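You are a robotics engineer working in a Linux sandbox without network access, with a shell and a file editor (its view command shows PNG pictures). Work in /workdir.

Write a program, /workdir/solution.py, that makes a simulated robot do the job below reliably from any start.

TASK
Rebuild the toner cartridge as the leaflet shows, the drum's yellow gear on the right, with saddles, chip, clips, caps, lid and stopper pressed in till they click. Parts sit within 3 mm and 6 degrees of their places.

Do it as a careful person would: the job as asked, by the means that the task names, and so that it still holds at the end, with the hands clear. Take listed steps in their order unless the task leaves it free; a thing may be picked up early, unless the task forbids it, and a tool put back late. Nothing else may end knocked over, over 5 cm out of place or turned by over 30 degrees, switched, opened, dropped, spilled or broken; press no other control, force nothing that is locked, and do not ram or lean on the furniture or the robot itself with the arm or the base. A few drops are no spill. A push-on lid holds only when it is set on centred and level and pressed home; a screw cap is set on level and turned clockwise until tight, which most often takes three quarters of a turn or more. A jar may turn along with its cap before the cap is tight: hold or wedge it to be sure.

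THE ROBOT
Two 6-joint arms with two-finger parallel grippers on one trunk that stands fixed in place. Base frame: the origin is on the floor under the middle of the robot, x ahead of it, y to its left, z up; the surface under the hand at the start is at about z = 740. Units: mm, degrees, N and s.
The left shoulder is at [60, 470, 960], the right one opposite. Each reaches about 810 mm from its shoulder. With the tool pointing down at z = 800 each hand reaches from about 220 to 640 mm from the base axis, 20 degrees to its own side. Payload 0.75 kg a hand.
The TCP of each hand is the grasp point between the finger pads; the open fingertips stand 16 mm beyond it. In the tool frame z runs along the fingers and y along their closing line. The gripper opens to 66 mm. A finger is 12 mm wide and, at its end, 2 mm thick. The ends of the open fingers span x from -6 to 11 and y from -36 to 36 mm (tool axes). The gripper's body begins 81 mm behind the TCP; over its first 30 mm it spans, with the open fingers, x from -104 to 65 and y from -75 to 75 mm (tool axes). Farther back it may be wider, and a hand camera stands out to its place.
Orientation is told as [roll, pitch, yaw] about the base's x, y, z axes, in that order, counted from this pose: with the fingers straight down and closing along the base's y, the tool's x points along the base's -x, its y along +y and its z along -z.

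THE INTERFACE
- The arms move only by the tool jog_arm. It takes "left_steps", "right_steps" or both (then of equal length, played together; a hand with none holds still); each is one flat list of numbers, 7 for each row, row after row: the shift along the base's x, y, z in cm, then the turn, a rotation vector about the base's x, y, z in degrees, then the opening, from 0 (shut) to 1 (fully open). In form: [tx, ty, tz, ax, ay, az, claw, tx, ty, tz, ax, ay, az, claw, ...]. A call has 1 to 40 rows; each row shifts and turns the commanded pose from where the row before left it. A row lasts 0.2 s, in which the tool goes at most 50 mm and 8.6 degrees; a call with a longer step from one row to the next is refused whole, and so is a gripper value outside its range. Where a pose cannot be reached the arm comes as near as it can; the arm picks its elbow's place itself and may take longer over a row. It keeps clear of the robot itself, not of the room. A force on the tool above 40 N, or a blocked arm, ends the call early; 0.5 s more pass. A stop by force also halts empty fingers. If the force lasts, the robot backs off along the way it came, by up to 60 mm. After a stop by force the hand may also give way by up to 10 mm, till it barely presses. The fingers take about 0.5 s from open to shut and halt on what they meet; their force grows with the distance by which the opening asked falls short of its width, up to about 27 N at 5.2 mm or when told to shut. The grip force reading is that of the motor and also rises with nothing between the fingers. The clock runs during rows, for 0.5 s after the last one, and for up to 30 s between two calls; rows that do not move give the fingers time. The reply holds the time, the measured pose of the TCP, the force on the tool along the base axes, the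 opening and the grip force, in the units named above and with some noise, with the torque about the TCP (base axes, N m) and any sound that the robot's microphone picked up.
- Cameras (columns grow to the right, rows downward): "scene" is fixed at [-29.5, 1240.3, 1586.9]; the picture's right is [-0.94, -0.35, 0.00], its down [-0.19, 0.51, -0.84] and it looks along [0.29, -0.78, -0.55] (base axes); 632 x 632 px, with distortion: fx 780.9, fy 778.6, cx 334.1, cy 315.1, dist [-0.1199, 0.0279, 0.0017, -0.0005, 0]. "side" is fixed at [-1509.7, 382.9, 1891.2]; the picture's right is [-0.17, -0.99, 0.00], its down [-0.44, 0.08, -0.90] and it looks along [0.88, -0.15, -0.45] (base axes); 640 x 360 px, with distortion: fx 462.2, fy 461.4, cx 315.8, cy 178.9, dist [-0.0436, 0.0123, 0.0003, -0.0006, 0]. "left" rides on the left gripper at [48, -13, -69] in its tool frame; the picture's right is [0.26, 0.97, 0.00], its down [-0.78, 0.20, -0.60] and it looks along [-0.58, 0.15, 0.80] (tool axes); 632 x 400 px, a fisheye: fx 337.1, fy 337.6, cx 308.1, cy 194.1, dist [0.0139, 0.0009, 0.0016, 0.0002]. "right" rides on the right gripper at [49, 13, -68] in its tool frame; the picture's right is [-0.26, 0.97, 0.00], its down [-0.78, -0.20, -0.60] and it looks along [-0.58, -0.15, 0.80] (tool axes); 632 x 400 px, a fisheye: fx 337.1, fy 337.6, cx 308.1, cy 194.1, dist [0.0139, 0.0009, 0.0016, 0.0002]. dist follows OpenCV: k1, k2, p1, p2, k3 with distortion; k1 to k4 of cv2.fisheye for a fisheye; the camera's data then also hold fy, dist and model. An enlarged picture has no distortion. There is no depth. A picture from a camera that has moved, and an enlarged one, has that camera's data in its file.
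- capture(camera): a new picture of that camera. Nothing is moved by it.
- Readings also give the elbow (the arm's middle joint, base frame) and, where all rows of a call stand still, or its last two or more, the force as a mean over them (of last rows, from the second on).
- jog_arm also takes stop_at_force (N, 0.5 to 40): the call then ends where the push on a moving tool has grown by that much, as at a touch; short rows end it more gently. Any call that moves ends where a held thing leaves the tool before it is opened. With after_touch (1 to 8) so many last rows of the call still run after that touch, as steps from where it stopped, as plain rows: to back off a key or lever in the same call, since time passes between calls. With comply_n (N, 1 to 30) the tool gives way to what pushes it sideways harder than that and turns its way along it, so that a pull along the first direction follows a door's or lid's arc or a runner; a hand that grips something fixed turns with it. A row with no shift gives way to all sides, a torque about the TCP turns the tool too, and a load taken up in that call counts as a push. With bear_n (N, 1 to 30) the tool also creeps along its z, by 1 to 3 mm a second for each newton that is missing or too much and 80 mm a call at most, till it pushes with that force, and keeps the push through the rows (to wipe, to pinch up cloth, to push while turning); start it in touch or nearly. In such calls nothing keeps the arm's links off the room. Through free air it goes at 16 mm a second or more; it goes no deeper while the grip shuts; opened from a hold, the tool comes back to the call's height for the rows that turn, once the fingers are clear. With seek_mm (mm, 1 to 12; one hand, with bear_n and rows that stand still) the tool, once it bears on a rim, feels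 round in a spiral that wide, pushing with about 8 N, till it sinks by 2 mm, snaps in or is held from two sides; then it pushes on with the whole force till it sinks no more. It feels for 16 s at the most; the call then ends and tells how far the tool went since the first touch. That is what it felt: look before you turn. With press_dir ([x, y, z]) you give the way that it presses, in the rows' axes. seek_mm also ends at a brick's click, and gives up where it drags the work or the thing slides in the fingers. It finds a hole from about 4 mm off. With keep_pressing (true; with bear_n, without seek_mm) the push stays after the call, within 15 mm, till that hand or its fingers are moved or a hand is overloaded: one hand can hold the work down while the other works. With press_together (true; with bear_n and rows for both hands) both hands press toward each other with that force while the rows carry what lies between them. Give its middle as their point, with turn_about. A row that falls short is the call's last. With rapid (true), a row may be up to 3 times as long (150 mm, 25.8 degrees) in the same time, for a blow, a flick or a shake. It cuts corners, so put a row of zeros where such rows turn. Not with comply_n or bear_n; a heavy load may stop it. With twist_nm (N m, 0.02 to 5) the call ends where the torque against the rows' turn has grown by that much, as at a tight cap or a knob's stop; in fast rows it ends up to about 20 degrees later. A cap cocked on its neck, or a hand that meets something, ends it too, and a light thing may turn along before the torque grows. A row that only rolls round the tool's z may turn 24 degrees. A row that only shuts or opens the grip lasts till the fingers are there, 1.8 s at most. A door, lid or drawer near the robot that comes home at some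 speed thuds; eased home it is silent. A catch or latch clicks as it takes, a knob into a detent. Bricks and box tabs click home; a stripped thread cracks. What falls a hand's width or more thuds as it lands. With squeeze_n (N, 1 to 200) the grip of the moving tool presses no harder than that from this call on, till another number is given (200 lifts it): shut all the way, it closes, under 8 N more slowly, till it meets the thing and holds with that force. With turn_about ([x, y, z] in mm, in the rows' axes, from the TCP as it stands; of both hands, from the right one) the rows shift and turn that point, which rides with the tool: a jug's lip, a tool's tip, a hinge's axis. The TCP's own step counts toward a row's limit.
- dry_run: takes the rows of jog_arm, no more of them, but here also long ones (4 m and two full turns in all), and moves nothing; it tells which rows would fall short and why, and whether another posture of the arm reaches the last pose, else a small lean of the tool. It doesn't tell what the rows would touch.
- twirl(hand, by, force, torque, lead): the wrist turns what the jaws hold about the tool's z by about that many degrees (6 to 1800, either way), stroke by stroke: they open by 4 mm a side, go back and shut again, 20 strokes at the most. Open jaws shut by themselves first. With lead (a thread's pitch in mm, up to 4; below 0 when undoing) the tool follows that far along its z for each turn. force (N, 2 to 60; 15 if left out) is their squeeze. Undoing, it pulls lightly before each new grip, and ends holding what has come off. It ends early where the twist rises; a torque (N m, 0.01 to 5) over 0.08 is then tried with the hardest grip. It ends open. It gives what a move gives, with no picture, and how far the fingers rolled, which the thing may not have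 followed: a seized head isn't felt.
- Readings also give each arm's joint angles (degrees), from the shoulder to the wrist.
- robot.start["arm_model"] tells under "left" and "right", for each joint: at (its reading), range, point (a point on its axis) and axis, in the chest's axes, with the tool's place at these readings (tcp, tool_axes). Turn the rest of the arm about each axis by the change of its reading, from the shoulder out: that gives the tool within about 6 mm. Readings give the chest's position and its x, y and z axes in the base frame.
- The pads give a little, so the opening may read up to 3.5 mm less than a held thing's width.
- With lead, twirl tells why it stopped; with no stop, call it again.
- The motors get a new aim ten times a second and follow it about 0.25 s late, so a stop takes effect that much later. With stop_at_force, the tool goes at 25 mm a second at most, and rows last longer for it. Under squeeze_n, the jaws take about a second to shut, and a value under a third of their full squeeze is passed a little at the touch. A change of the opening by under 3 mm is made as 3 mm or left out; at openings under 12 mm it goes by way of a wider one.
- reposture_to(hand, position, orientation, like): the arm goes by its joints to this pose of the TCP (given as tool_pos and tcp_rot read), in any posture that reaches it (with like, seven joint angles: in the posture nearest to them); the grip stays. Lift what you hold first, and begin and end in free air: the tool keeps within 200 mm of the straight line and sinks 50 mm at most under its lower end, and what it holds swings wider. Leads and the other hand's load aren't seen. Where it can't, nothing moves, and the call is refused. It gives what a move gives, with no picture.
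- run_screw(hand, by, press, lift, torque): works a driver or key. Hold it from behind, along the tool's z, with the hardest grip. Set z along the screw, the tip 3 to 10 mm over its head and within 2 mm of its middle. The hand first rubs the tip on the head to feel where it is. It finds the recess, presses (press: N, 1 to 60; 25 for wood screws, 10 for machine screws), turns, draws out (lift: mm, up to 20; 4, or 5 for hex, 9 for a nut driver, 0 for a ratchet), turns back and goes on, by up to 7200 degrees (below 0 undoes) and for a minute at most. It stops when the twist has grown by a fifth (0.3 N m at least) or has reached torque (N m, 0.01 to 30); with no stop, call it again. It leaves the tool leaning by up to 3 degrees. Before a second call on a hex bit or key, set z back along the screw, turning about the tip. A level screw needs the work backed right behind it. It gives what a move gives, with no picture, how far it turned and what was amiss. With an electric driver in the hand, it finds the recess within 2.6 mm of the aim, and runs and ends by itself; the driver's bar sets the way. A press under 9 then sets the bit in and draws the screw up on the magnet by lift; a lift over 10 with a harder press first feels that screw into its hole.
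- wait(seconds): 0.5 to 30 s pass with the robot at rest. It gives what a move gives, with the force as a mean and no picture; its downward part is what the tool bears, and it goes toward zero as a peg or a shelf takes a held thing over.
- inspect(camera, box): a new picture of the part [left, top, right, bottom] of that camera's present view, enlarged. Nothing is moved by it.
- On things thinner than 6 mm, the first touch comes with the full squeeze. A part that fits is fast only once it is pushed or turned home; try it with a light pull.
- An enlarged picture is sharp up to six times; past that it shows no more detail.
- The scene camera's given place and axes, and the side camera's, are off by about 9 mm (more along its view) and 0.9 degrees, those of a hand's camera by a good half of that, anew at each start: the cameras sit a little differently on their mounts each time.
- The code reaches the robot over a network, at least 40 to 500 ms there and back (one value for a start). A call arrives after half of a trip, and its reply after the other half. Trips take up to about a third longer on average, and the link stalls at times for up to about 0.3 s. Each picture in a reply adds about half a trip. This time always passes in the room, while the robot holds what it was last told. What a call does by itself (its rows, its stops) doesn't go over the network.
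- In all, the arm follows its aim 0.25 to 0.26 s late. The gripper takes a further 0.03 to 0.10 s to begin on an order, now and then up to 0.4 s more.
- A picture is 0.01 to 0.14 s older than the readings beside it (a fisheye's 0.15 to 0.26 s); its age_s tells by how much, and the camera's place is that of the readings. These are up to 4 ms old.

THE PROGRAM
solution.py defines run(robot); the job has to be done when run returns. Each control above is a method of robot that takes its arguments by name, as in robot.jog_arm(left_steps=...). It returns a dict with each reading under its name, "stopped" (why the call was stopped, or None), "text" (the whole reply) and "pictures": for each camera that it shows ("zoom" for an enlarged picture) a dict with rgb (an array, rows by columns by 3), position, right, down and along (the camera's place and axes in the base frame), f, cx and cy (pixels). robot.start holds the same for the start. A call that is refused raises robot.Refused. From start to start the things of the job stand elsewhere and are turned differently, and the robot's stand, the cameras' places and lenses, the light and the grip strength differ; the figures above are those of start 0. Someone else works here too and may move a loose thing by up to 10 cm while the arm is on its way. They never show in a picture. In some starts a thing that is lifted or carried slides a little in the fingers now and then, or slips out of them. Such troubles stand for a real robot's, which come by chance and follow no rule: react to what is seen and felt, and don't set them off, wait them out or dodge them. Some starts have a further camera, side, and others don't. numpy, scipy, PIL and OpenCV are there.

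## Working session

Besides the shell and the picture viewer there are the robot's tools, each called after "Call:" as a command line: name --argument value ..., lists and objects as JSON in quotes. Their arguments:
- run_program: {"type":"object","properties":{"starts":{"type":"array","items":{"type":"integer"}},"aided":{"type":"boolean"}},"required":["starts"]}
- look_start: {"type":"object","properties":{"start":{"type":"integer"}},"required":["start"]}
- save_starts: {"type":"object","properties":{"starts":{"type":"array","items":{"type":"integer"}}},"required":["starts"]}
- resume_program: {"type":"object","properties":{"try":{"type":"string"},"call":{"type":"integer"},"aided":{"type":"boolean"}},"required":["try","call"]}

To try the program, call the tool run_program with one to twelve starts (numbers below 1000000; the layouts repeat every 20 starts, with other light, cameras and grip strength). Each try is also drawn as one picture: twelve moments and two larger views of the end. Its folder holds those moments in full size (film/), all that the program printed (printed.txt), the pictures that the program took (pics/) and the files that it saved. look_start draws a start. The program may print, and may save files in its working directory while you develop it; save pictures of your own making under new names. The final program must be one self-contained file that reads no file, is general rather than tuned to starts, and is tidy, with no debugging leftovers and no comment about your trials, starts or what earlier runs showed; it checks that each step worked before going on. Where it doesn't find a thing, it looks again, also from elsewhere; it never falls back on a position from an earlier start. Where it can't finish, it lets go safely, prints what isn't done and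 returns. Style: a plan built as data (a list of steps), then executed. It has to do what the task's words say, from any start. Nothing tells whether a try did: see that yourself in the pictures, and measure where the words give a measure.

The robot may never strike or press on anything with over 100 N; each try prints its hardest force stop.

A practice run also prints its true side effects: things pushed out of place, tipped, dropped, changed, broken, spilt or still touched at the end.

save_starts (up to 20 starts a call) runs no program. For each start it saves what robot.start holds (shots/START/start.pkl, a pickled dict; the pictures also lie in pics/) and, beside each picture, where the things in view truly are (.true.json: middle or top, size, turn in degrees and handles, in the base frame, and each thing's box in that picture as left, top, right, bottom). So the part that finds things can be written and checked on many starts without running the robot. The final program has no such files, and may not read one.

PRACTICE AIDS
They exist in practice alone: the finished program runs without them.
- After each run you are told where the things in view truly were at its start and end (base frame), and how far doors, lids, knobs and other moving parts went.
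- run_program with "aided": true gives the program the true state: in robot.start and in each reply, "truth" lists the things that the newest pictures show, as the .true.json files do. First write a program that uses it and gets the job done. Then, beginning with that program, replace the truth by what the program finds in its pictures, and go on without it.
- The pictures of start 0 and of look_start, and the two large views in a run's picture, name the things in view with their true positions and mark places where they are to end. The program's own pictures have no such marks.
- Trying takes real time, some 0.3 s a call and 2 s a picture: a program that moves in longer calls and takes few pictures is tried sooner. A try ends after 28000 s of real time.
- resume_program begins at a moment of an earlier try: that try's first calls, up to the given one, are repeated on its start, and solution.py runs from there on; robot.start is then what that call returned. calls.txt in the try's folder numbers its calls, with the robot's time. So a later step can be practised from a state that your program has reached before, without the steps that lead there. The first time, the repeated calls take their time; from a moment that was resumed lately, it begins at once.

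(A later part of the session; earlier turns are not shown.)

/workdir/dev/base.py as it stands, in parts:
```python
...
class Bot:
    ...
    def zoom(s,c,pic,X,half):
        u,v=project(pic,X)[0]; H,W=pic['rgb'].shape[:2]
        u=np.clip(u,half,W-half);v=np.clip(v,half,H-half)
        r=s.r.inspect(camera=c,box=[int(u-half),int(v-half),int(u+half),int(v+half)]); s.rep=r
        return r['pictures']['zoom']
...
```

View /workdir/dev/m.png

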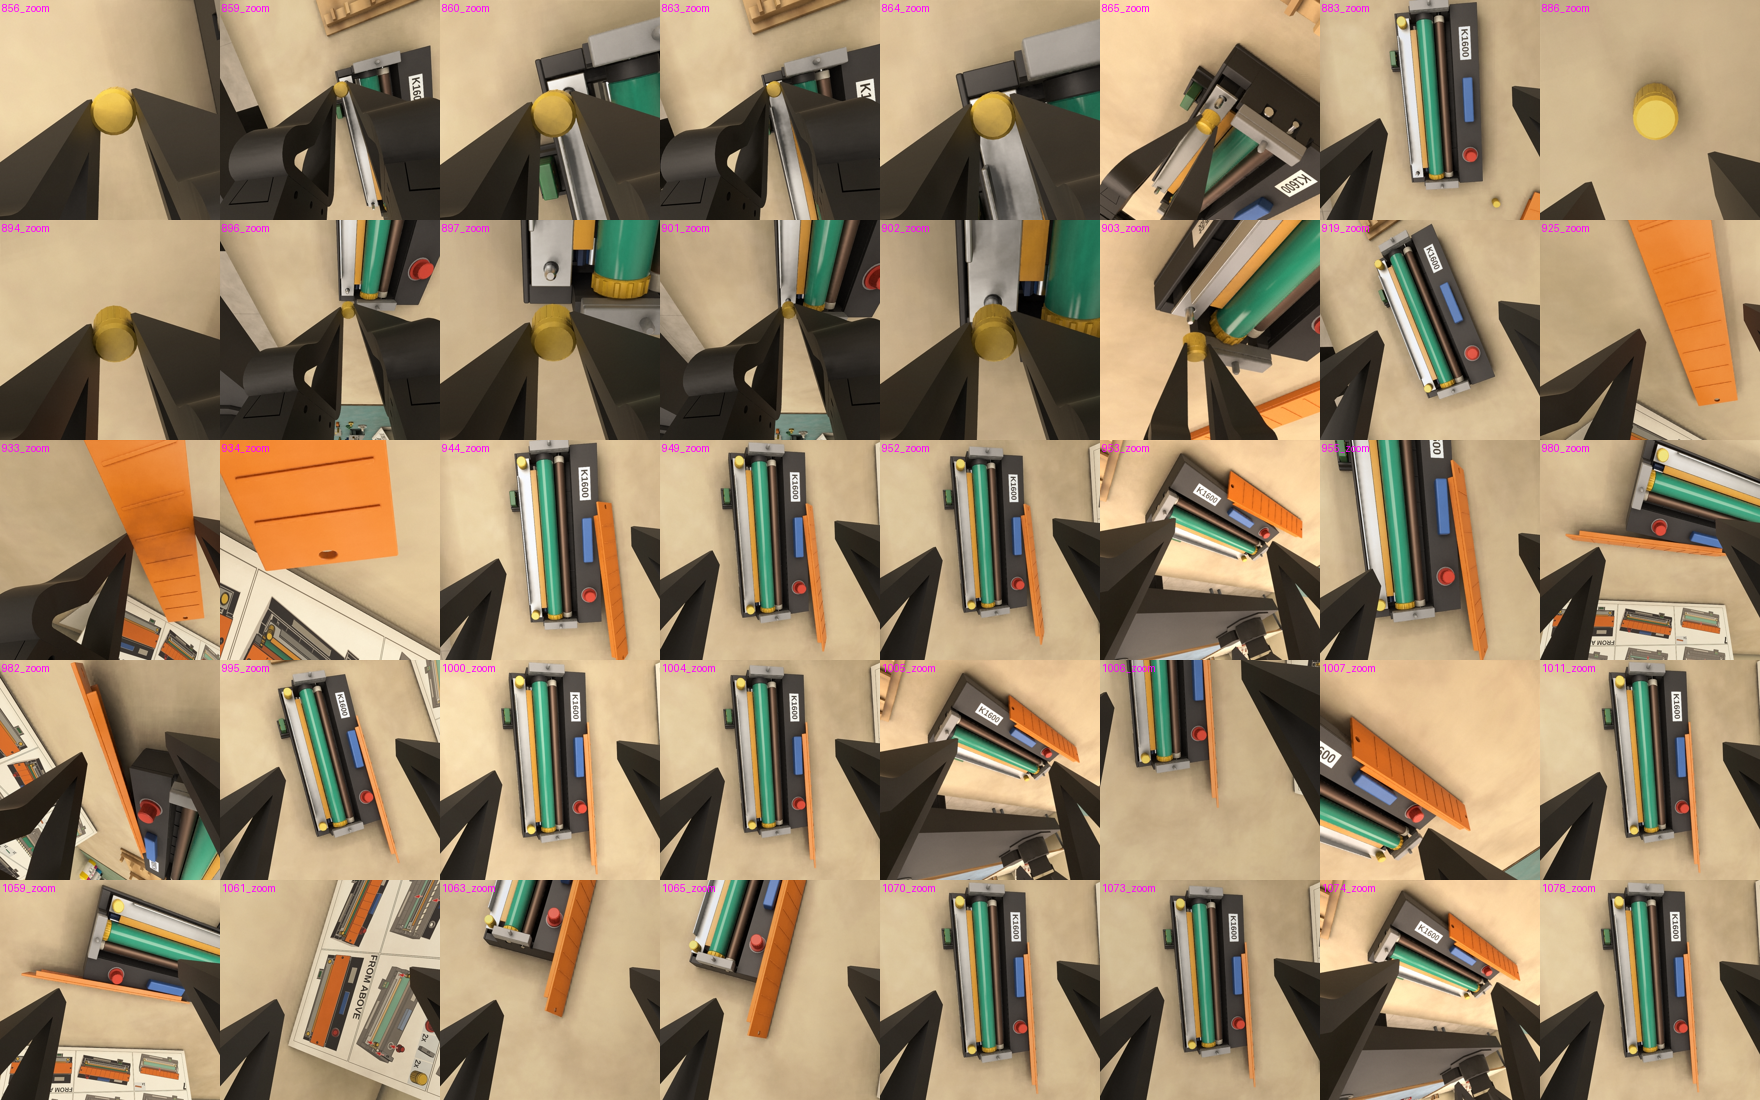

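View /workdir/dev/m1.png

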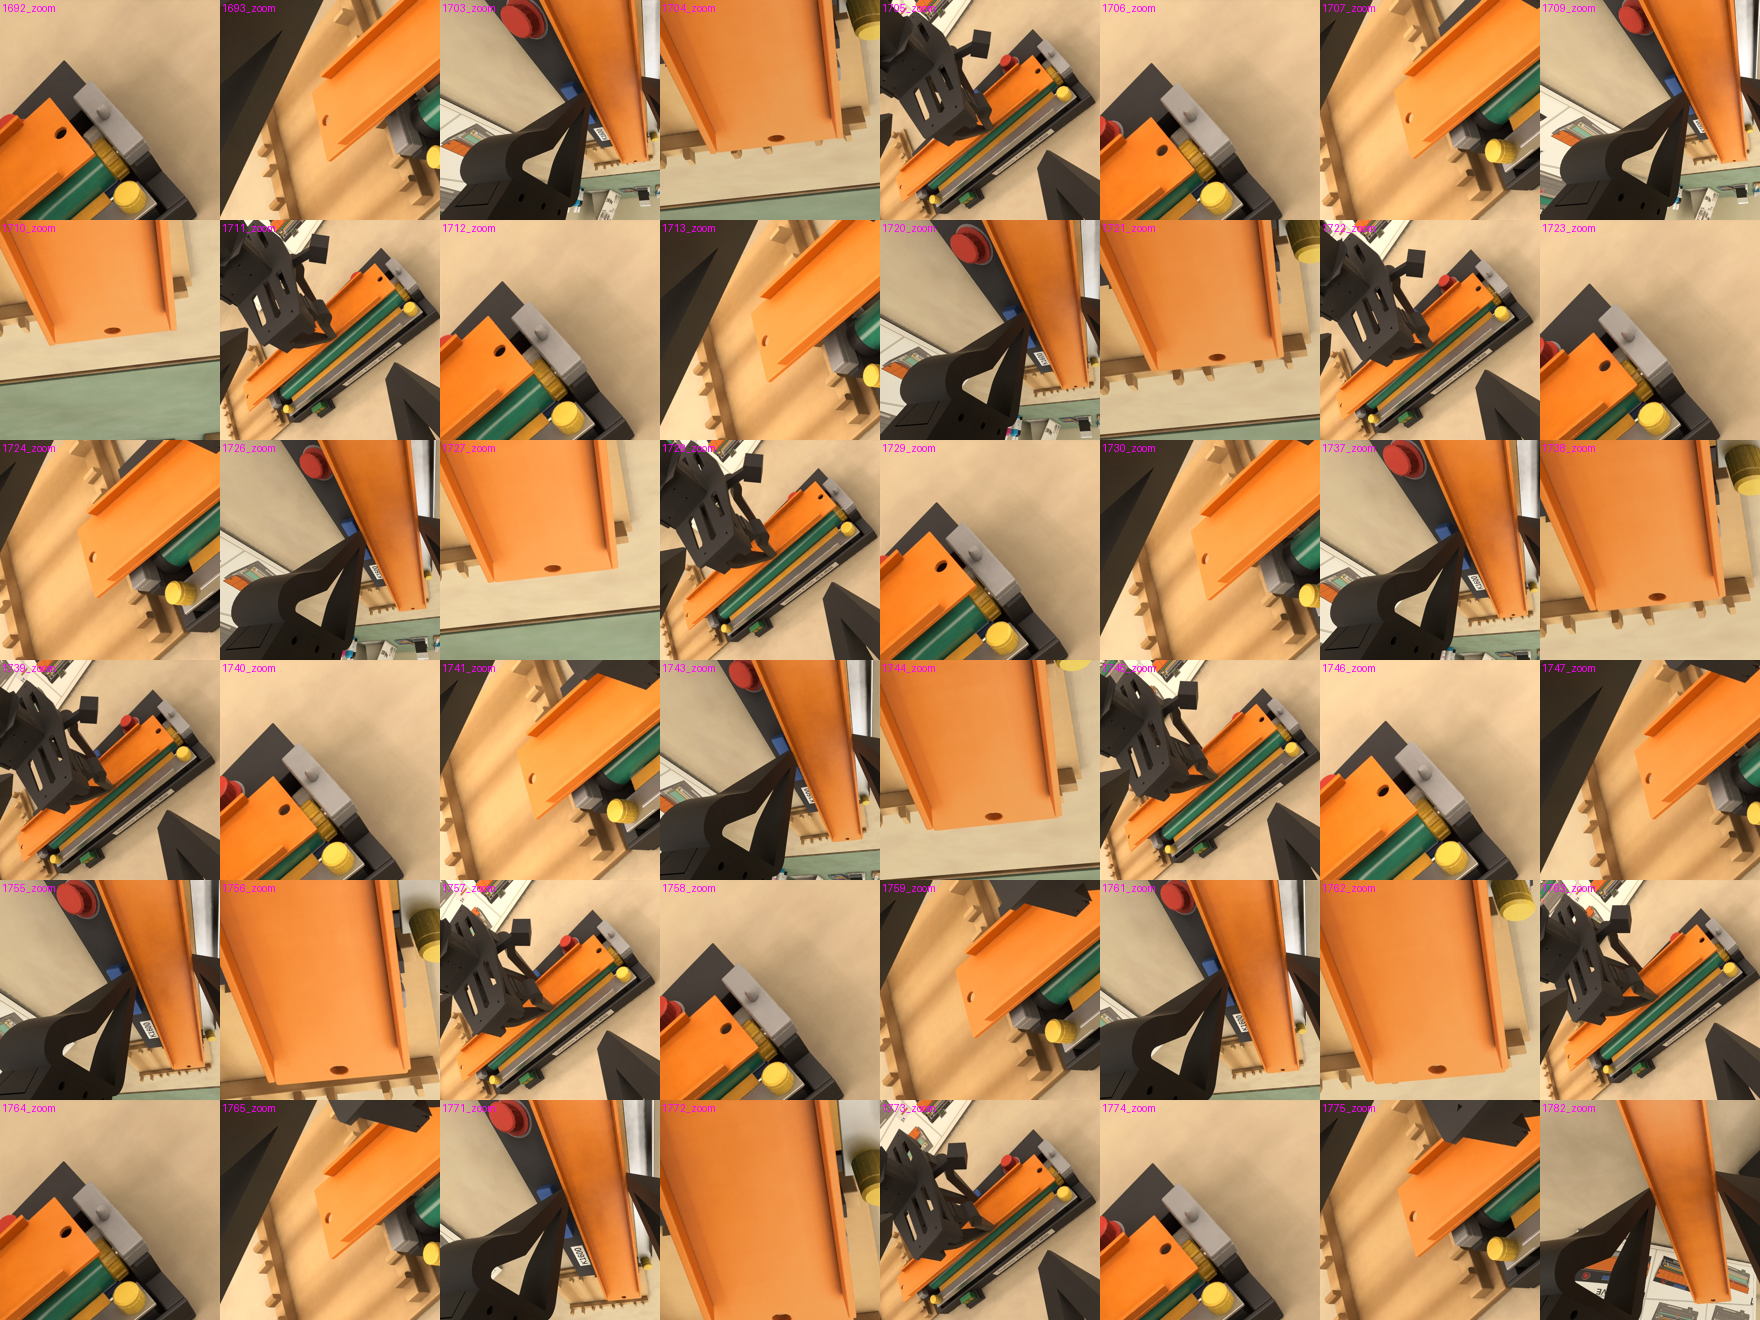

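```bash
cd /workdir; for d in runs/0[4-7]*; do f=$d/log.txt; [ -f $f ] || f=$d/printed.txt; [ -f $f ] || continue; n=$(grep -a 'left the tool' $f | grep -av SAID | sed 's/TROUBLE //' | cut -c1-60 | tr '\n' '|'); [ -n "$n" ] && echo "${d##*/} $n  => $(tail -1 $d/printed.txt | cut -c1-50)"; done; ls -d runs/0[4-7]* | wc -l
```

```text
040_start48 [930] fit the clip: the right arm was stopped: stopped in ro|  => Not done: fit the clip, fit the cover, draw the ha
042_start46 [661] fit the wiper: the right arm was stopped: stopped in r|  => The cartridge is rebuilt.
044_start78 [575] fit the developer roller: the right arm was stopped: s|  => Not done: fit the developer roller, fit the drum, 
046_start79 [451] fit the charge roller: the left arm was stopped: stopp|  => Not done: fit the charge roller, fit the developer
049_start89 [328] fit the chip: the left arm was stopped: stopped in row|  => The cartridge is rebuilt.
051_start109 [918] fit the cover: the right arm was stopped: stopped in r|  => The cartridge is rebuilt.
056_start142 [863] fit the cover: the right arm was stopped: stopped in r|  => The cartridge is rebuilt.
059_start168 [678] fit the wiper: the right arm was stopped: stopped in r|[939] fit the cover: the right arm was stopped: stopped in r|  => The cartridge is rebuilt.
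063_start143 [493] fit the blue saddle: the left arm was stopped: stopped|[531] fit the charge roller: the left arm was stopped: stopp|  => 
063_start144 [441] fit the blue saddle: the left arm was stopped: stopped|  => 
063_start145 [302] fit the white saddle: the right arm was stopped: stopp|  => 
070_start185 fit the cover: the right arm was stopped: stopped in row 23 |  => Not done: fit the cover.
168
```

Call:
run_program --starts '[190,191,192,193,194,195,196,197,198,199]'

```text
start 190: the program ran to its end; ended at 3295 s after 974 calls; force stops 0; side effects: none; picture: runs/071_start190/film.png
truly, at the start (base frame, mm): cartridge shell middle [510.0, 46.0, 763.0], turned 73.0 degrees; charge roller middle [441.0, 409.0, 762.0], turned -109.0 degrees; toner auger middle [490.0, 392.0, 763.0], turned -109.0 degrees; developer roller middle [539.0, 376.0, 763.0], turned -109.0 degrees; imaging drum middle [589.0, 359.0, 768.0], turned -109.0 degrees; drum wiper middle [272.0, 136.0, 746.0], turned -88.0 degrees; drum cover middle [663.0, -308.0, 745.0], turned 167.0 degrees; white roller saddle middle [462.0, 223.0, 746.0], turned -90.0 degrees; wiper clip middle [361.0, -17.0, 746.0], turned 93.0 degrees; bearing cap middle [325.0, 97.0, 750.0], turned -3.0 degrees; blue roller saddle middle [497.0, 223.0, 747.0], turned -61.0 degrees; wiper clip middle [299.0, -115.0, 746.0], turned 170.0 degrees; bearing cap middle [335.0, -88.0, 750.0], turned 5.0 degrees; counter chip middle [367.0, 26.0, 744.0], turned -135.0 degrees; hopper lid middle [465.0, -265.0, 750.0], turned -91.0 degrees; hopper stopper middle [389.0, -138.0, 750.0], turned -108.0 degrees
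truly, at the end (base frame, mm): cartridge shell middle [392.0, 4.0, 763.0], turned -92.0 degrees; charge roller middle [373.0, 5.0, 756.0], turned -92.0 degrees; toner auger middle [441.0, 2.0, 756.0], turned -92.0 degrees; developer roller middle [405.0, 4.0, 767.0], turned 88.0 degrees; imaging drum middle [384.0, 4.0, 772.0], turned -92.0 degrees; drum wiper middle [357.0, 6.0, 776.0], turned -92.0 degrees; drum cover middle [393.0, 4.0, 790.0], turned -92.0 degrees; white roller saddle middle [377.0, 113.0, 751.0], turned -92.0 degrees; wiper clip middle [349.0, -106.0, 779.0], turned 22.0 degrees; bearing cap middle [398.0, 132.0, 790.0], turned -92.0 degrees; blue roller saddle middle [369.0, -103.0, 751.0], turned 88.0 degrees; wiper clip middle [358.0, 118.0, 779.0], turned -17.0 degrees; bearing cap middle [388.0, -123.0, 790.0], turned -92.0 degrees; counter chip middle [335.0, 77.0, 755.0], turned 88.0 degrees; hopper lid middle [440.0, 3.0, 777.0], turned -92.0 degrees; hopper stopper middle [437.0, -82.0, 781.0], turned -152.0 degrees
fit the chip: the chip is not where it was
The cartridge is rebuilt.

start 191: the program ran to its end; ended at 3159 s after 961 calls; force stops 0; side effects: none; picture: runs/071_start191/film.png
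truly, at the start (base frame, mm): cartridge shell middle [543.0, 38.0, 763.0], turned -91.0 degrees; charge roller middle [338.0, 354.0, 762.0], turned -80.0 degrees; toner auger middle [389.0, 363.0, 763.0], turned -80.0 degrees; developer roller middle [440.0, 373.0, 763.0], turned -80.0 degrees; imaging drum middle [608.0, 417.0, 752.0], turned -71.0 degrees; drum wiper middle [310.0, -354.0, 746.0], turned 84.0 degrees; drum cover middle [612.0, -276.0, 745.0], turned -70.0 degrees; white roller saddle middle [372.0, 165.0, 746.0], turned 89.0 degrees; wiper clip middle [388.0, -19.0, 746.0], turned -44.0 degrees; bearing cap middle [328.0, 32.0, 746.0], turned 86.0 degrees; blue roller saddle middle [398.0, 102.0, 747.0], turned -93.0 degrees; wiper clip middle [441.0, -31.0, 746.0], turned 52.0 degrees; bearing cap middle [320.0, -50.0, 746.0], turned -171.0 degrees; counter chip middle [435.0, 40.0, 744.0], turned 110.0 degrees; hopper lid middle [486.0, -262.0, 750.0], turned -88.0 degrees; hopper stopper middle [286.0, -144.0, 750.0], turned 2.0 degrees
truly, at the end (base frame, mm): cartridge shell middle [402.0, 14.0, 763.0], turned -92.0 degrees; charge roller middle [383.0, 14.0, 756.0], turned -91.0 degrees; toner auger middle [450.0, 14.0, 756.0], turned 89.0 degrees; developer roller middle [415.0, 14.0, 767.0], turned -91.0 degrees; imaging drum middle [394.0, 14.0, 772.0], turned -92.0 degrees; drum wiper middle [367.0, 15.0, 776.0], turned -92.0 degrees; drum cover middle [403.0, 14.0, 790.0], turned 88.0 degrees; wiper clip middle [366.0, 127.0, 779.0], turned -42.0 degrees; bearing cap middle [406.0, 142.0, 790.0], turned 88.0 degrees; blue roller saddle middle [380.0, -93.0, 751.0], turned 88.0 degrees; wiper clip middle [360.0, -97.0, 779.0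], turned -32.0 degrees; bearing cap middle [399.0, -113.0, 790.0], turned -92.0 degrees; counter chip middle [344.0, 86.0, 755.0], turned -92.0 degrees; hopper lid middle [450.0, 13.0, 777.0], turned -92.0 degrees; hopper stopper middle [448.0, -72.0, 781.0], turned -91.0 degrees; roller rest middle [415.0, 368.0, 754.0], turned -80.0 degrees
The cartridge is rebuilt.

start 192: the program ran to its end; ended at 3111 s after 984 calls; force stops 0; side effects: none; picture: runs/071_start192/film.png
truly, at the start (base frame, mm): cartridge shell middle [520.0, -69.0, 763.0], turned -80.0 degrees; charge roller middle [329.0, 313.0, 762.0], turned -109.0 degrees; toner auger middle [378.0, 296.0, 763.0], turned -109.0 degrees; developer roller middle [427.0, 279.0, 763.0], turned -109.0 degrees; imaging drum middle [547.0, 282.0, 752.0], turned -99.0 degrees; drum wiper middle [380.0, -413.0, 746.0], turned -79.0 degrees; drum cover middle [581.0, -451.0, 745.0], turned -116.0 degrees; white roller saddle middle [390.0, 126.0, 746.0], turned 118.0 degrees; wiper clip middle [343.0, -17.0, 746.0], turned -164.0 degrees; bearing cap middle [330.0, 36.0, 746.0], turned -71.0 degrees; blue roller saddle middle [431.0, 97.0, 746.0], turned -98.0 degrees; wiper clip middle [392.0, -169.0, 746.0], turned -92.0 degrees; bearing cap middle [403.0, -54.0, 746.0], turned -175.0 degrees; counter chip middle [313.0, -93.0, 744.0], turned 137.0 degrees; hopper lid middle [458.0, -372.0, 750.0], turned -90.0 degrees; hopper stopper middle [310.0, -223.0, 750.0], turned -88.0 degrees
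truly, at the end (base frame, mm): cartridge shell middle [401.0, 1.0, 763.0], turned -91.0 degrees; charge roller middle [382.0, 2.0, 756.0], turned 89.0 degrees; toner auger middle [449.0, 2.0, 756.0], turned 90.0 degrees; developer roller middle [414.0, 0.0, 767.0], turned 89.0 degrees; imaging drum middle [393.0, 1.0, 772.0], turned -90.0 degrees; drum wiper middle [367.0, 2.0, 776.0], turned -91.0 degrees; drum cover middle [402.0, 2.0, 790.0], turned -91.0 degrees; white roller saddle middle [383.0, 110.0, 751.0], turned -90.0 degrees; wiper clip middle [363.0, 114.0, 779.0], turned -162.0 degrees; bearing cap middle [400.0, -126.0, 790.0], turned -91.0 degrees; blue roller saddle middle [381.0, -106.0, 751.0], turned 89.0 degrees; wiper clip middle [361.0, -110.0, 779.0], turned -171.0 degrees; bearing cap middle [403.0, 129.0, 790.0], turned 90.0 degrees; counter chip middle [342.0, 72.0, 755.0], turned -90.0 degrees; hopper lid middle [449.0, 1.0, 777.0], turned -91.0 degrees; hopper stopper middle [448.0, -84.0, 781.0], turned 119.0 degrees
fit the cover: the right arm was stopped: stopped in row 9 (right hand): the held thing left the tool; the commanded pose is now the measured one
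The cartridge is rebuilt.

start 193: the program ran to its end; ended at 3227 s after 953 calls; force stops 0; side effects: none; picture: runs/071_start193/film.png
truly, at the start (base frame, mm): cartridge shell middle [501.0, -24.0, 763.0], turned -91.0 degrees; charge roller middle [453.0, 276.0, 762.0], turned -85.0 degrees; toner auger middle [505.0, 281.0, 763.0], turned -85.0 degrees; developer roller middle [557.0, 286.0, 763.0], turned -85.0 degrees; imaging drum middle [609.0, 290.0, 768.0], turned -85.0 degrees; drum wiper middle [380.0, -371.0, 746.0], turned 78.0 degrees; drum cover middle [618.0, -240.0, 745.0], turned -88.0 degrees; white roller saddle middle [283.0, 87.0, 746.0], turned 4.0 degrees; wiper clip middle [382.0, -100.0, 746.0], turned -101.0 degrees; bearing cap middle [323.0, 128.0, 746.0], turned 94.0 degrees; blue roller saddle middle [427.0, 135.0, 746.0], turned -101.0 degrees; wiper clip middle [390.0, -196.0, 746.0], turned -16.0 degrees; bearing cap middle [306.0, -41.0, 746.0], turned -128.0 degrees; counter chip middle [393.0, 33.0, 744.0], turned 166.0 degrees; hopper lid middle [463.0, -343.0, 750.0], turned -90.0 degrees; hopper stopper middle [353.0, -195.0, 750.0], turned 95.0 degrees
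truly, at the end (base frame, mm): cartridge shell middle [399.0, -1.0, 763.0], turned -91.0 degrees; charge roller middle [381.0, -1.0, 756.0], turned 89.0 degrees; toner auger middle [448.0, -2.0, 756.0], turned 89.0 degrees; developer roller middle [413.0, -2.0, 767.0], turned 89.0 degrees; imaging drum middle [392.0, -1.0, 772.0], turned -91.0 degrees; drum wiper middle [366.0, 0.0, 776.0], turned -91.0 degrees; drum cover middle [401.0, -1.0, 790.0], turned -91.0 degrees; wiper clip middle [363.0, 112.0, 779.0], turned 47.0 degrees; bearing cap middle [398.0, -128.0, 790.0], turned 89.0 degrees; blue roller saddle middle [379.0, -109.0, 751.0], turned 89.0 degrees; wiper clip middle [359.0, -112.0, 779.0], turned -92.0 degrees; bearing cap middle [403.0, 127.0, 790.0], turned -91.0 degrees; counter chip middle [341.0, 70.0, 755.0], turned -90.0 degrees; hopper lid middle [448.0, -2.0, 777.0], turned -91.0 degrees; hopper stopper middle [446.0, -87.0, 781.0], turned -1.0 degrees; roller rest middle [529.0, 283.0, 754.0], turned -85.0 degrees
fit the chip: the clip is not where it was
The cartridge is rebuilt.

start 194: the program ran to its end; ended at 4787 s after 1206 calls; force stops 0; side effects: none; picture: runs/071_start194/film.png
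truly, at the start (base frame, mm): cartridge shell middle [559.0, 19.0, 763.0], turned -70.0 degrees; charge roller middle [493.0, 311.0, 762.0], turned -74.0 degrees; toner auger middle [543.0, 325.0, 763.0], turned -74.0 degrees; developer roller middle [593.0, 339.0, 763.0], turned -74.0 degrees; imaging drum middle [643.0, 353.0, 768.0], turned -74.0 degrees; drum wiper middle [425.0, -326.0, 746.0], turned -88.0 degrees; drum cover middle [629.0, -349.0, 745.0], turned -97.0 degrees; white roller saddle middle [421.0, 148.0, 747.0], turned -99.0 degrees; wiper clip middle [409.0, 19.0, 746.0], turned -57.0 degrees; bearing cap middle [345.0, 23.0, 746.0], turned 125.0 degrees; blue roller saddle middle [390.0, 105.0, 746.0], turned -43.0 degrees; wiper clip middle [400.0, -145.0, 746.0], turned 7.0 degrees; bearing cap middle [333.0, -159.0, 746.0], turned 111.0 degrees; counter chip middle [402.0, -25.0, 751.0], turned -77.0 degrees; hopper lid middle [508.0, -358.0, 750.0], turned 76.0 degrees; hopper stopper middle [357.0, -290.0, 750.0], turned 24.0 degrees
truly, at the end (base frame, mm): cartridge shell middle [413.0, 7.0, 763.0], turned -88.0 degrees; charge roller middle [394.0, 7.0, 756.0], turned 92.0 degrees; toner auger middle [462.0, 9.0, 756.0], turned 92.0 degrees; developer roller middle [426.0, 7.0, 767.0], turned -88.0 degrees; imaging drum middle [405.0, 6.0, 772.0], turned -88.0 degrees; drum wiper middle [434.0, -327.0, 746.0], turned -90.0 degrees; drum cover middle [629.0, -349.0, 745.0], turned -97.0 degrees; white roller saddle middle [391.0, 114.0, 751.0], turned 91.0 degrees; wiper clip middle [327.0, -100.0, 746.0], turned 91.0 degrees; bearing cap middle [325.0, 2.0, 746.0], turned -179.0 degrees; blue roller saddle middle [397.0,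 -102.0, 751.0], turned 91.0 degrees; wiper clip middle [400.0, -145.0, 746.0], turned 7.0 degrees; bearing cap middle [333.0, -159.0, 746.0], turned 111.0 degrees; counter chip middle [351.0, 75.0, 755.0], turned 90.0 degrees; hopper lid middle [495.0, -268.0, 750.0], turned 69.0 degrees; hopper stopper middle [357.0, -290.0, 750.0], turned 24.0 degrees
fit the lid: the right arm was stopped: stopped in row 7 (right hand): the held thing left the tool; the commanded pose is now the measured one
fit the lid: the lid is not where it was
fit the lid: the lid is not where it was
fit the lid: the lid is not where it was
fit the lid: the lid sits askew in the fingers
fit the lid: the lid is nowhere to be seen
fit the lid: the lid is not where it was
fit the lid: the right arm was stopped: stopped in row 20 (right hand): the held thing left the tool; the commanded pose is now the measured one
fit the lid: the lid is nowhere to be seen
fit the lid: the lid is nowhere to be seen
fit the lid: the lid is nowhere to be seen
fit the lid: the lid is nowhere to be seen
Not done: fit the lid, fit the wiper, fit the stopper, fit the cap, fit the cap, fit the clip, fit the clip, fit the cover.

start 195: the program ran to its end; ended at 2923 s after 939 calls; force stops 0; side effects: none; picture: runs/071_start195/film.png
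truly, at the start (base frame, mm): cartridge shell middle [532.0, 31.0, 763.0], turned -78.0 degrees; charge roller middle [398.0, 347.0, 762.0], turned -88.0 degrees; toner auger middle [450.0, 348.0, 763.0], turned -88.0 degrees; developer roller middle [502.0, 350.0, 763.0], turned -88.0 degrees; imaging drum middle [554.0, 351.0, 768.0], turned -88.0 degrees; drum wiper middle [401.0, -198.0, 746.0], turned 88.0 degrees; drum cover middle [614.0, -370.0, 745.0], turned 91.0 degrees; white roller saddle middle [382.0, 150.0, 746.0], turned -145.0 degrees; wiper clip middle [312.0, -38.0, 746.0], turned -30.0 degrees; bearing cap middle [329.0, 123.0, 746.0], turned 24.0 degrees; blue roller saddle middle [395.0, 102.0, 747.0], turned -71.0 degrees; wiper clip middle [358.0, -211.0, 746.0], turned -165.0 degrees; bearing cap middle [321.0, 40.0, 746.0], turned -20.0 degrees; counter chip middle [393.0, 34.0, 744.0], turned -5.0 degrees; hopper lid middle [460.0, -260.0, 750.0], turned -90.0 degrees; hopper stopper middle [289.0, -103.0, 750.0], turned -9.0 degrees
truly, at the end (base frame, mm): cartridge shell middle [399.0, 22.0, 763.0], turned -89.0 degrees; charge roller middle [380.0, 21.0, 756.0], turned 91.0 degrees; toner auger middle [447.0, 23.0, 756.0], turned 91.0 degrees; developer roller middle [412.0, 22.0, 767.0], turned -89.0 degrees; imaging drum middle [391.0, 22.0, 772.0], turned -89.0 degrees; drum wiper middle [365.0, 22.0, 776.0], turned -89.0 degrees; drum cover middle [400.0, 22.0, 790.0], turned 91.0 degrees; wiper clip middle [358.0, 133.0, 779.0], turned 104.0 degrees; bearing cap middle [397.0, 150.0, 790.0], turned -89.0 degrees; blue roller saddle middle [382.0, -86.0, 751.0], turned 91.0 degrees; wiper clip middle [363.0, -91.0, 779.0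], turned 128.0 degrees; bearing cap middle [402.0, -105.0, 790.0], turned 91.0 degrees; counter chip middle [338.0, 91.0, 755.0], turned -88.0 degrees; hopper lid middle [447.0, 23.0, 777.0], turned -89.0 degrees; hopper stopper middle [449.0, -62.0, 781.0], turned 151.0 degrees; roller rest middle [474.0, 349.0, 754.0], turned -88.0 degrees
The cartridge is rebuilt.

start 196: the program ran to its end; ended at 3157 s after 974 calls; force stops 0; side effects: none; picture: runs/071_start196/film.png
truly, at the start (base frame, mm): cartridge shell middle [452.0, 20.0, 763.0], turned -91.0 degrees; charge roller middle [311.0, 276.0, 762.0], turned -71.0 degrees; toner auger middle [360.0, 292.0, 763.0], turned -71.0 degrees; developer roller middle [409.0, 309.0, 763.0], turned -71.0 degrees; imaging drum middle [459.0, 326.0, 768.0], turned -71.0 degrees; drum wiper middle [341.0, -397.0, 746.0], turned 29.0 degrees; drum cover middle [503.0, -320.0, 745.0], turned -90.0 degrees; white roller saddle middle [307.0, 114.0, 746.0], turned 85.0 degrees; wiper clip middle [423.0, -208.0, 746.0], turned 97.0 degrees; bearing cap middle [318.0, -42.0, 746.0], turned 168.0 degrees; blue roller saddle middle [332.0, 46.0, 746.0], turned -117.0 degrees; wiper clip middle [345.0, -162.0, 746.0], turned 109.0 degrees; bearing cap middle [258.0, -93.0, 750.0], turned -28.0 degrees; counter chip middle [262.0, -16.0, 744.0], turned 178.0 degrees; hopper lid middle [574.0, -284.0, 750.0], turned 87.0 degrees; hopper stopper middle [335.0, -242.0, 750.0], turned -112.0 degrees
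truly, at the end (base frame, mm): cartridge shell middle [399.0, 3.0, 763.0], turned -90.0 degrees; charge roller middle [381.0, 3.0, 756.0], turned 90.0 degrees; toner auger middle [448.0, 3.0, 756.0], turned 90.0 degrees; developer roller middle [413.0, 3.0, 767.0], turned 90.0 degrees; imaging drum middle [392.0, 2.0, 772.0], turned -90.0 degrees; drum wiper middle [365.0, 3.0, 776.0], turned -89.0 degrees; drum cover middle [401.0, 2.0, 790.0], turned -90.0 degrees; white roller saddle middle [380.0, 110.0, 751.0], turned -90.0 degrees; wiper clip middle [360.0, 114.0, 779.0], turned 0.0 degrees; bearing cap middle [399.0, 130.0, 790.0], turned -89.0 degrees; blue roller saddle middle [382.0, -106.0, 751.0], turned 90.0 degrees; wiper clip middle [362.0, -110.0, 779.0], turned 29.0 degrees; bearing cap middle [401.0, -125.0, 790.0], turned 90.0 degrees; counter chip middle [339.0, 72.0, 755.0], turned -90.0 degrees; hopper lid middle [448.0, 3.0, 777.0], turned -90.0 degrees; hopper stopper middle [448.0, -82.0, 781.0], turned 165.0 degrees
fit the chip: the shell is not where it was
fit the cover: the right arm was stopped: stopped in row 15 (right hand): the held thing left the tool; the commanded pose is now the measured one
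The cartridge is rebuilt.

start 197: the program ran to its end; ended at 3000 s after 935 calls; force stops 0; side effects: none; picture: runs/071_start197/film.png
truly, at the start (base frame, mm): cartridge shell middle [498.0, 72.0, 763.0], turned -90.0 degrees; charge roller middle [426.0, 400.0, 762.0], turned -97.0 degrees; toner auger middle [477.0, 394.0, 763.0], turned -97.0 degrees; developer roller middle [529.0, 388.0, 763.0], turned -97.0 degrees; imaging drum middle [581.0, 382.0, 768.0], turned -97.0 degrees; drum wiper middle [371.0, -252.0, 746.0], turned -91.0 degrees; drum cover middle [636.0, -259.0, 745.0], turned -98.0 degrees; white roller saddle middle [318.0, 171.0, 746.0], turned 168.0 degrees; wiper clip middle [407.0, -47.0, 746.0], turned -172.0 degrees; bearing cap middle [295.0, 93.0, 746.0], turned -167.0 degrees; blue roller saddle middle [360.0, 77.0, 746.0], turned -126.0 degrees; wiper clip middle [404.0, 18.0, 746.0], turned -93.0 degrees; bearing cap middle [280.0, 11.0, 746.0], turned 151.0 degrees; counter chip middle [398.0, 73.0, 751.0], turned -82.0 degrees; hopper lid middle [454.0, -240.0, 750.0], turned 79.0 degrees; hopper stopper middle [323.0, -79.0, 750.0], turned -31.0 degrees
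truly, at the end (base frame, mm): cartridge shell middle [397.0, 29.0, 763.0], turned -91.0 degrees; charge roller middle [379.0, 30.0, 756.0], turned -91.0 degrees; toner auger middle [446.0, 29.0, 756.0], turned 89.0 degrees; developer roller middle [411.0, 30.0, 767.0], turned -91.0 degrees; imaging drum middle [389.0, 29.0, 772.0], turned -91.0 degrees; drum wiper middle [363.0, 30.0, 776.0], turned -91.0 degrees; drum cover middle [399.0, 30.0, 790.0], turned -91.0 degrees; white roller saddle middle [381.0, 138.0, 751.0], turned -91.0 degrees; wiper clip middle [361.0, 142.0, 779.0], turned 171.0 degrees; bearing cap middle [401.0, 157.0, 790.0], turned 89.0 degrees; blue roller saddle middle [377.0, -78.0, 751.0], turned 89.0 degrees; wiper clip middle [356.0, -82.0, 779.0], turned -166.0 degrees; bearing cap middle [396.0, -98.0, 790.0], turned -91.0 degrees; counter chip middle [339.0, 101.0, 755.0], turned 88.0 degrees; hopper lid middle [446.0, 28.0, 777.0], turned -91.0 degrees; hopper stopper middle [444.0, -57.0, 781.0], turned -136.0 degrees
The cartridge is rebuilt.

start 198: the program ran to its end; ended at 3507 s after 1057 calls; force stops 0; side effects: none; picture: runs/071_start198/film.png
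truly, at the start (base frame, mm): cartridge shell middle [578.0, -10.0, 763.0], turned 97.0 degrees; charge roller middle [413.0, 284.0, 762.0], turned -69.0 degrees; toner auger middle [461.0, 303.0, 763.0], turned -69.0 degrees; developer roller middle [510.0, 321.0, 763.0], turned -69.0 degrees; imaging drum middle [585.0, 409.0, 756.0], turned 92.0 degrees; drum wiper middle [421.0, -351.0, 746.0], turned -106.0 degrees; drum cover middle [626.0, -325.0, 745.0], turned -97.0 degrees; white roller saddle middle [330.0, 134.0, 746.0], turned 129.0 degrees; wiper clip middle [333.0, -100.0, 746.0], turned -159.0 degrees; bearing cap middle [357.0, 75.0, 746.0], turned 171.0 degrees; blue roller saddle middle [469.0, 127.0, 746.0], turned -118.0 degrees; wiper clip middle [431.0, -134.0, 746.0], turned 37.0 degrees; bearing cap middle [384.0, 3.0, 746.0], turned -75.0 degrees; counter chip middle [443.0, -80.0, 744.0], turned 52.0 degrees; hopper lid middle [505.0, -317.0, 750.0], turned -89.0 degrees; hopper stopper middle [324.0, -189.0, 750.0], turned -30.0 degrees
truly, at the end (base frame, mm): cartridge shell middle [412.0, -32.0, 763.0], turned -90.0 degrees; charge roller middle [394.0, -32.0, 756.0], turned 90.0 degrees; toner auger middle [461.0, -31.0, 756.0], turned 90.0 degrees; developer roller middle [425.0, -31.0, 767.0], turned 90.0 degrees; imaging drum middle [404.0, -31.0, 772.0], turned -90.0 degrees; drum wiper middle [378.0, -31.0, 776.0], turned -90.0 degrees; drum cover middle [413.0, -31.0, 790.0], turned -90.0 degrees; white roller saddle middle [394.0, 76.0, 751.0], turned -90.0 degrees; wiper clip middle [373.0, -144.0, 779.0], turned -119.0 degrees; bearing cap middle [414.0, 96.0, 790.0], turned 90.0 degrees; blue roller saddle middle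 [393.0, -140.0, 751.0], turned 90.0 degrees; wiper clip middle [374.0, 80.0, 779.0], turned -45.0 degrees; bearing cap middle [413.0, -159.0, 790.0], turned -90.0 degrees; counter chip middle [353.0, 38.0, 755.0], turned 89.0 degrees; hopper lid middle [461.0, -32.0, 777.0], turned -90.0 degrees; hopper stopper middle [460.0, -117.0, 781.0], turned -104.0 degrees
The cartridge is rebuilt.

start 199: the program ran to its end; ended at 3264 s after 986 calls; force stops 0; side effects: none; picture: runs/071_start199/film.png
truly, at the start (base frame, mm): cartridge shell middle [530.0, 81.0, 763.0], turned -89.0 degrees; charge roller middle [375.0, 441.0, 762.0], turned -111.0 degrees; toner auger middle [423.0, 423.0, 763.0], turned -111.0 degrees; developer roller middle [472.0, 404.0, 763.0], turned -111.0 degrees; imaging drum middle [521.0, 386.0, 768.0], turned -111.0 degrees; drum wiper middle [362.0, -248.0, 746.0], turned -66.0 degrees; drum cover middle [601.0, -204.0, 745.0], turned -96.0 degrees; white roller saddle middle [305.0, 141.0, 746.0], turned -94.0 degrees; wiper clip middle [436.0, 85.0, 746.0], turned 160.0 degrees; bearing cap middle [397.0, 186.0, 746.0], turned 90.0 degrees; blue roller saddle middle [431.0, 222.0, 746.0], turned -97.0 degrees; wiper clip middle [345.0, -67.0, 746.0], turned 76.0 degrees; bearing cap middle [289.0, 7.0, 750.0], turned 28.0 degrees; counter chip middle [335.0, 74.0, 744.0], turned -18.0 degrees; hopper lid middle [477.0, -247.0, 750.0], turned 84.0 degrees; hopper stopper middle [351.0, -23.0, 750.0], turned -8.0 degrees
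truly, at the end (base frame, mm): cartridge shell middle [393.0, 23.0, 763.0], turned -90.0 degrees; charge roller middle [374.0, 23.0, 756.0], turned 90.0 degrees; developer roller middle [406.0, 23.0, 767.0], turned 90.0 degrees; imaging drum middle [385.0, 23.0, 772.0], turned -90.0 degrees; drum wiper middle [359.0, 24.0, 776.0], turned -90.0 degrees; drum cover middle [395.0, 24.0, 790.0], turned -90.0 degrees; white roller saddle middle [375.0, 131.0, 751.0], turned -90.0 degrees; wiper clip middle [355.0, 135.0, 779.0], turned 172.0 degrees; bearing cap middle [394.0, 151.0, 790.0], turned 90.0 degrees; blue roller saddle middle [374.0, -85.0, 751.0], turned 89.0 degrees; wiper clip middle [354.0, -89.0, 779.0], turned -1.0 degrees; bearing cap middle [393.0, -104.0, 790.0], turned -90.0 degrees; counter chip middle [334.0, 93.0, 755.0], turned -90.0 degrees; hopper lid middle [441.0, 23.0, 777.0], turned -90.0 degrees; hopper stopper middle [441.0, -62.0, 781.0], turned -105.0 degrees; roller rest middle [452.0, 412.0, 754.0], turned -111.0 degrees
fit the wiper: the wiper is not where it was
The cartridge is rebuilt.
```

```bash
cd /workdir; cat > dev/pics.py <<'E'
import glob,os,sys
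from PIL import Image,ImageDraw
run,lo,hi=sys.argv[1],int(sys.argv[2]),int(sys.argv[3]); num=lambda f:int(os.path.basename(f).split('_')[0])
fs=[f for f in sorted(glob.glob('/workdir/runs/%s/pics/*zoom.png'%run),key=num) if lo<=num(f)<=hi][:48]
cols,s=(8,220) if len(fs)>15 else (5,350)
W=Image.new('RGB',(cols*s,((len(fs)+cols-1)//cols)*s))
for k,f in enumerate(fs):
    im=Image.open(f).convert('RGB'); im.thumbnail((s,s)); ImageDraw.Draw(im).text((2,2),str(num(f)),fill=(255,0,255)); W.paste(im,(k%cols*s,k//cols*s))
W.save('/workdir/dev/m.png')
E
python3 dev/pics.py 071_start194 715 1000
```

```text
(no output)
```

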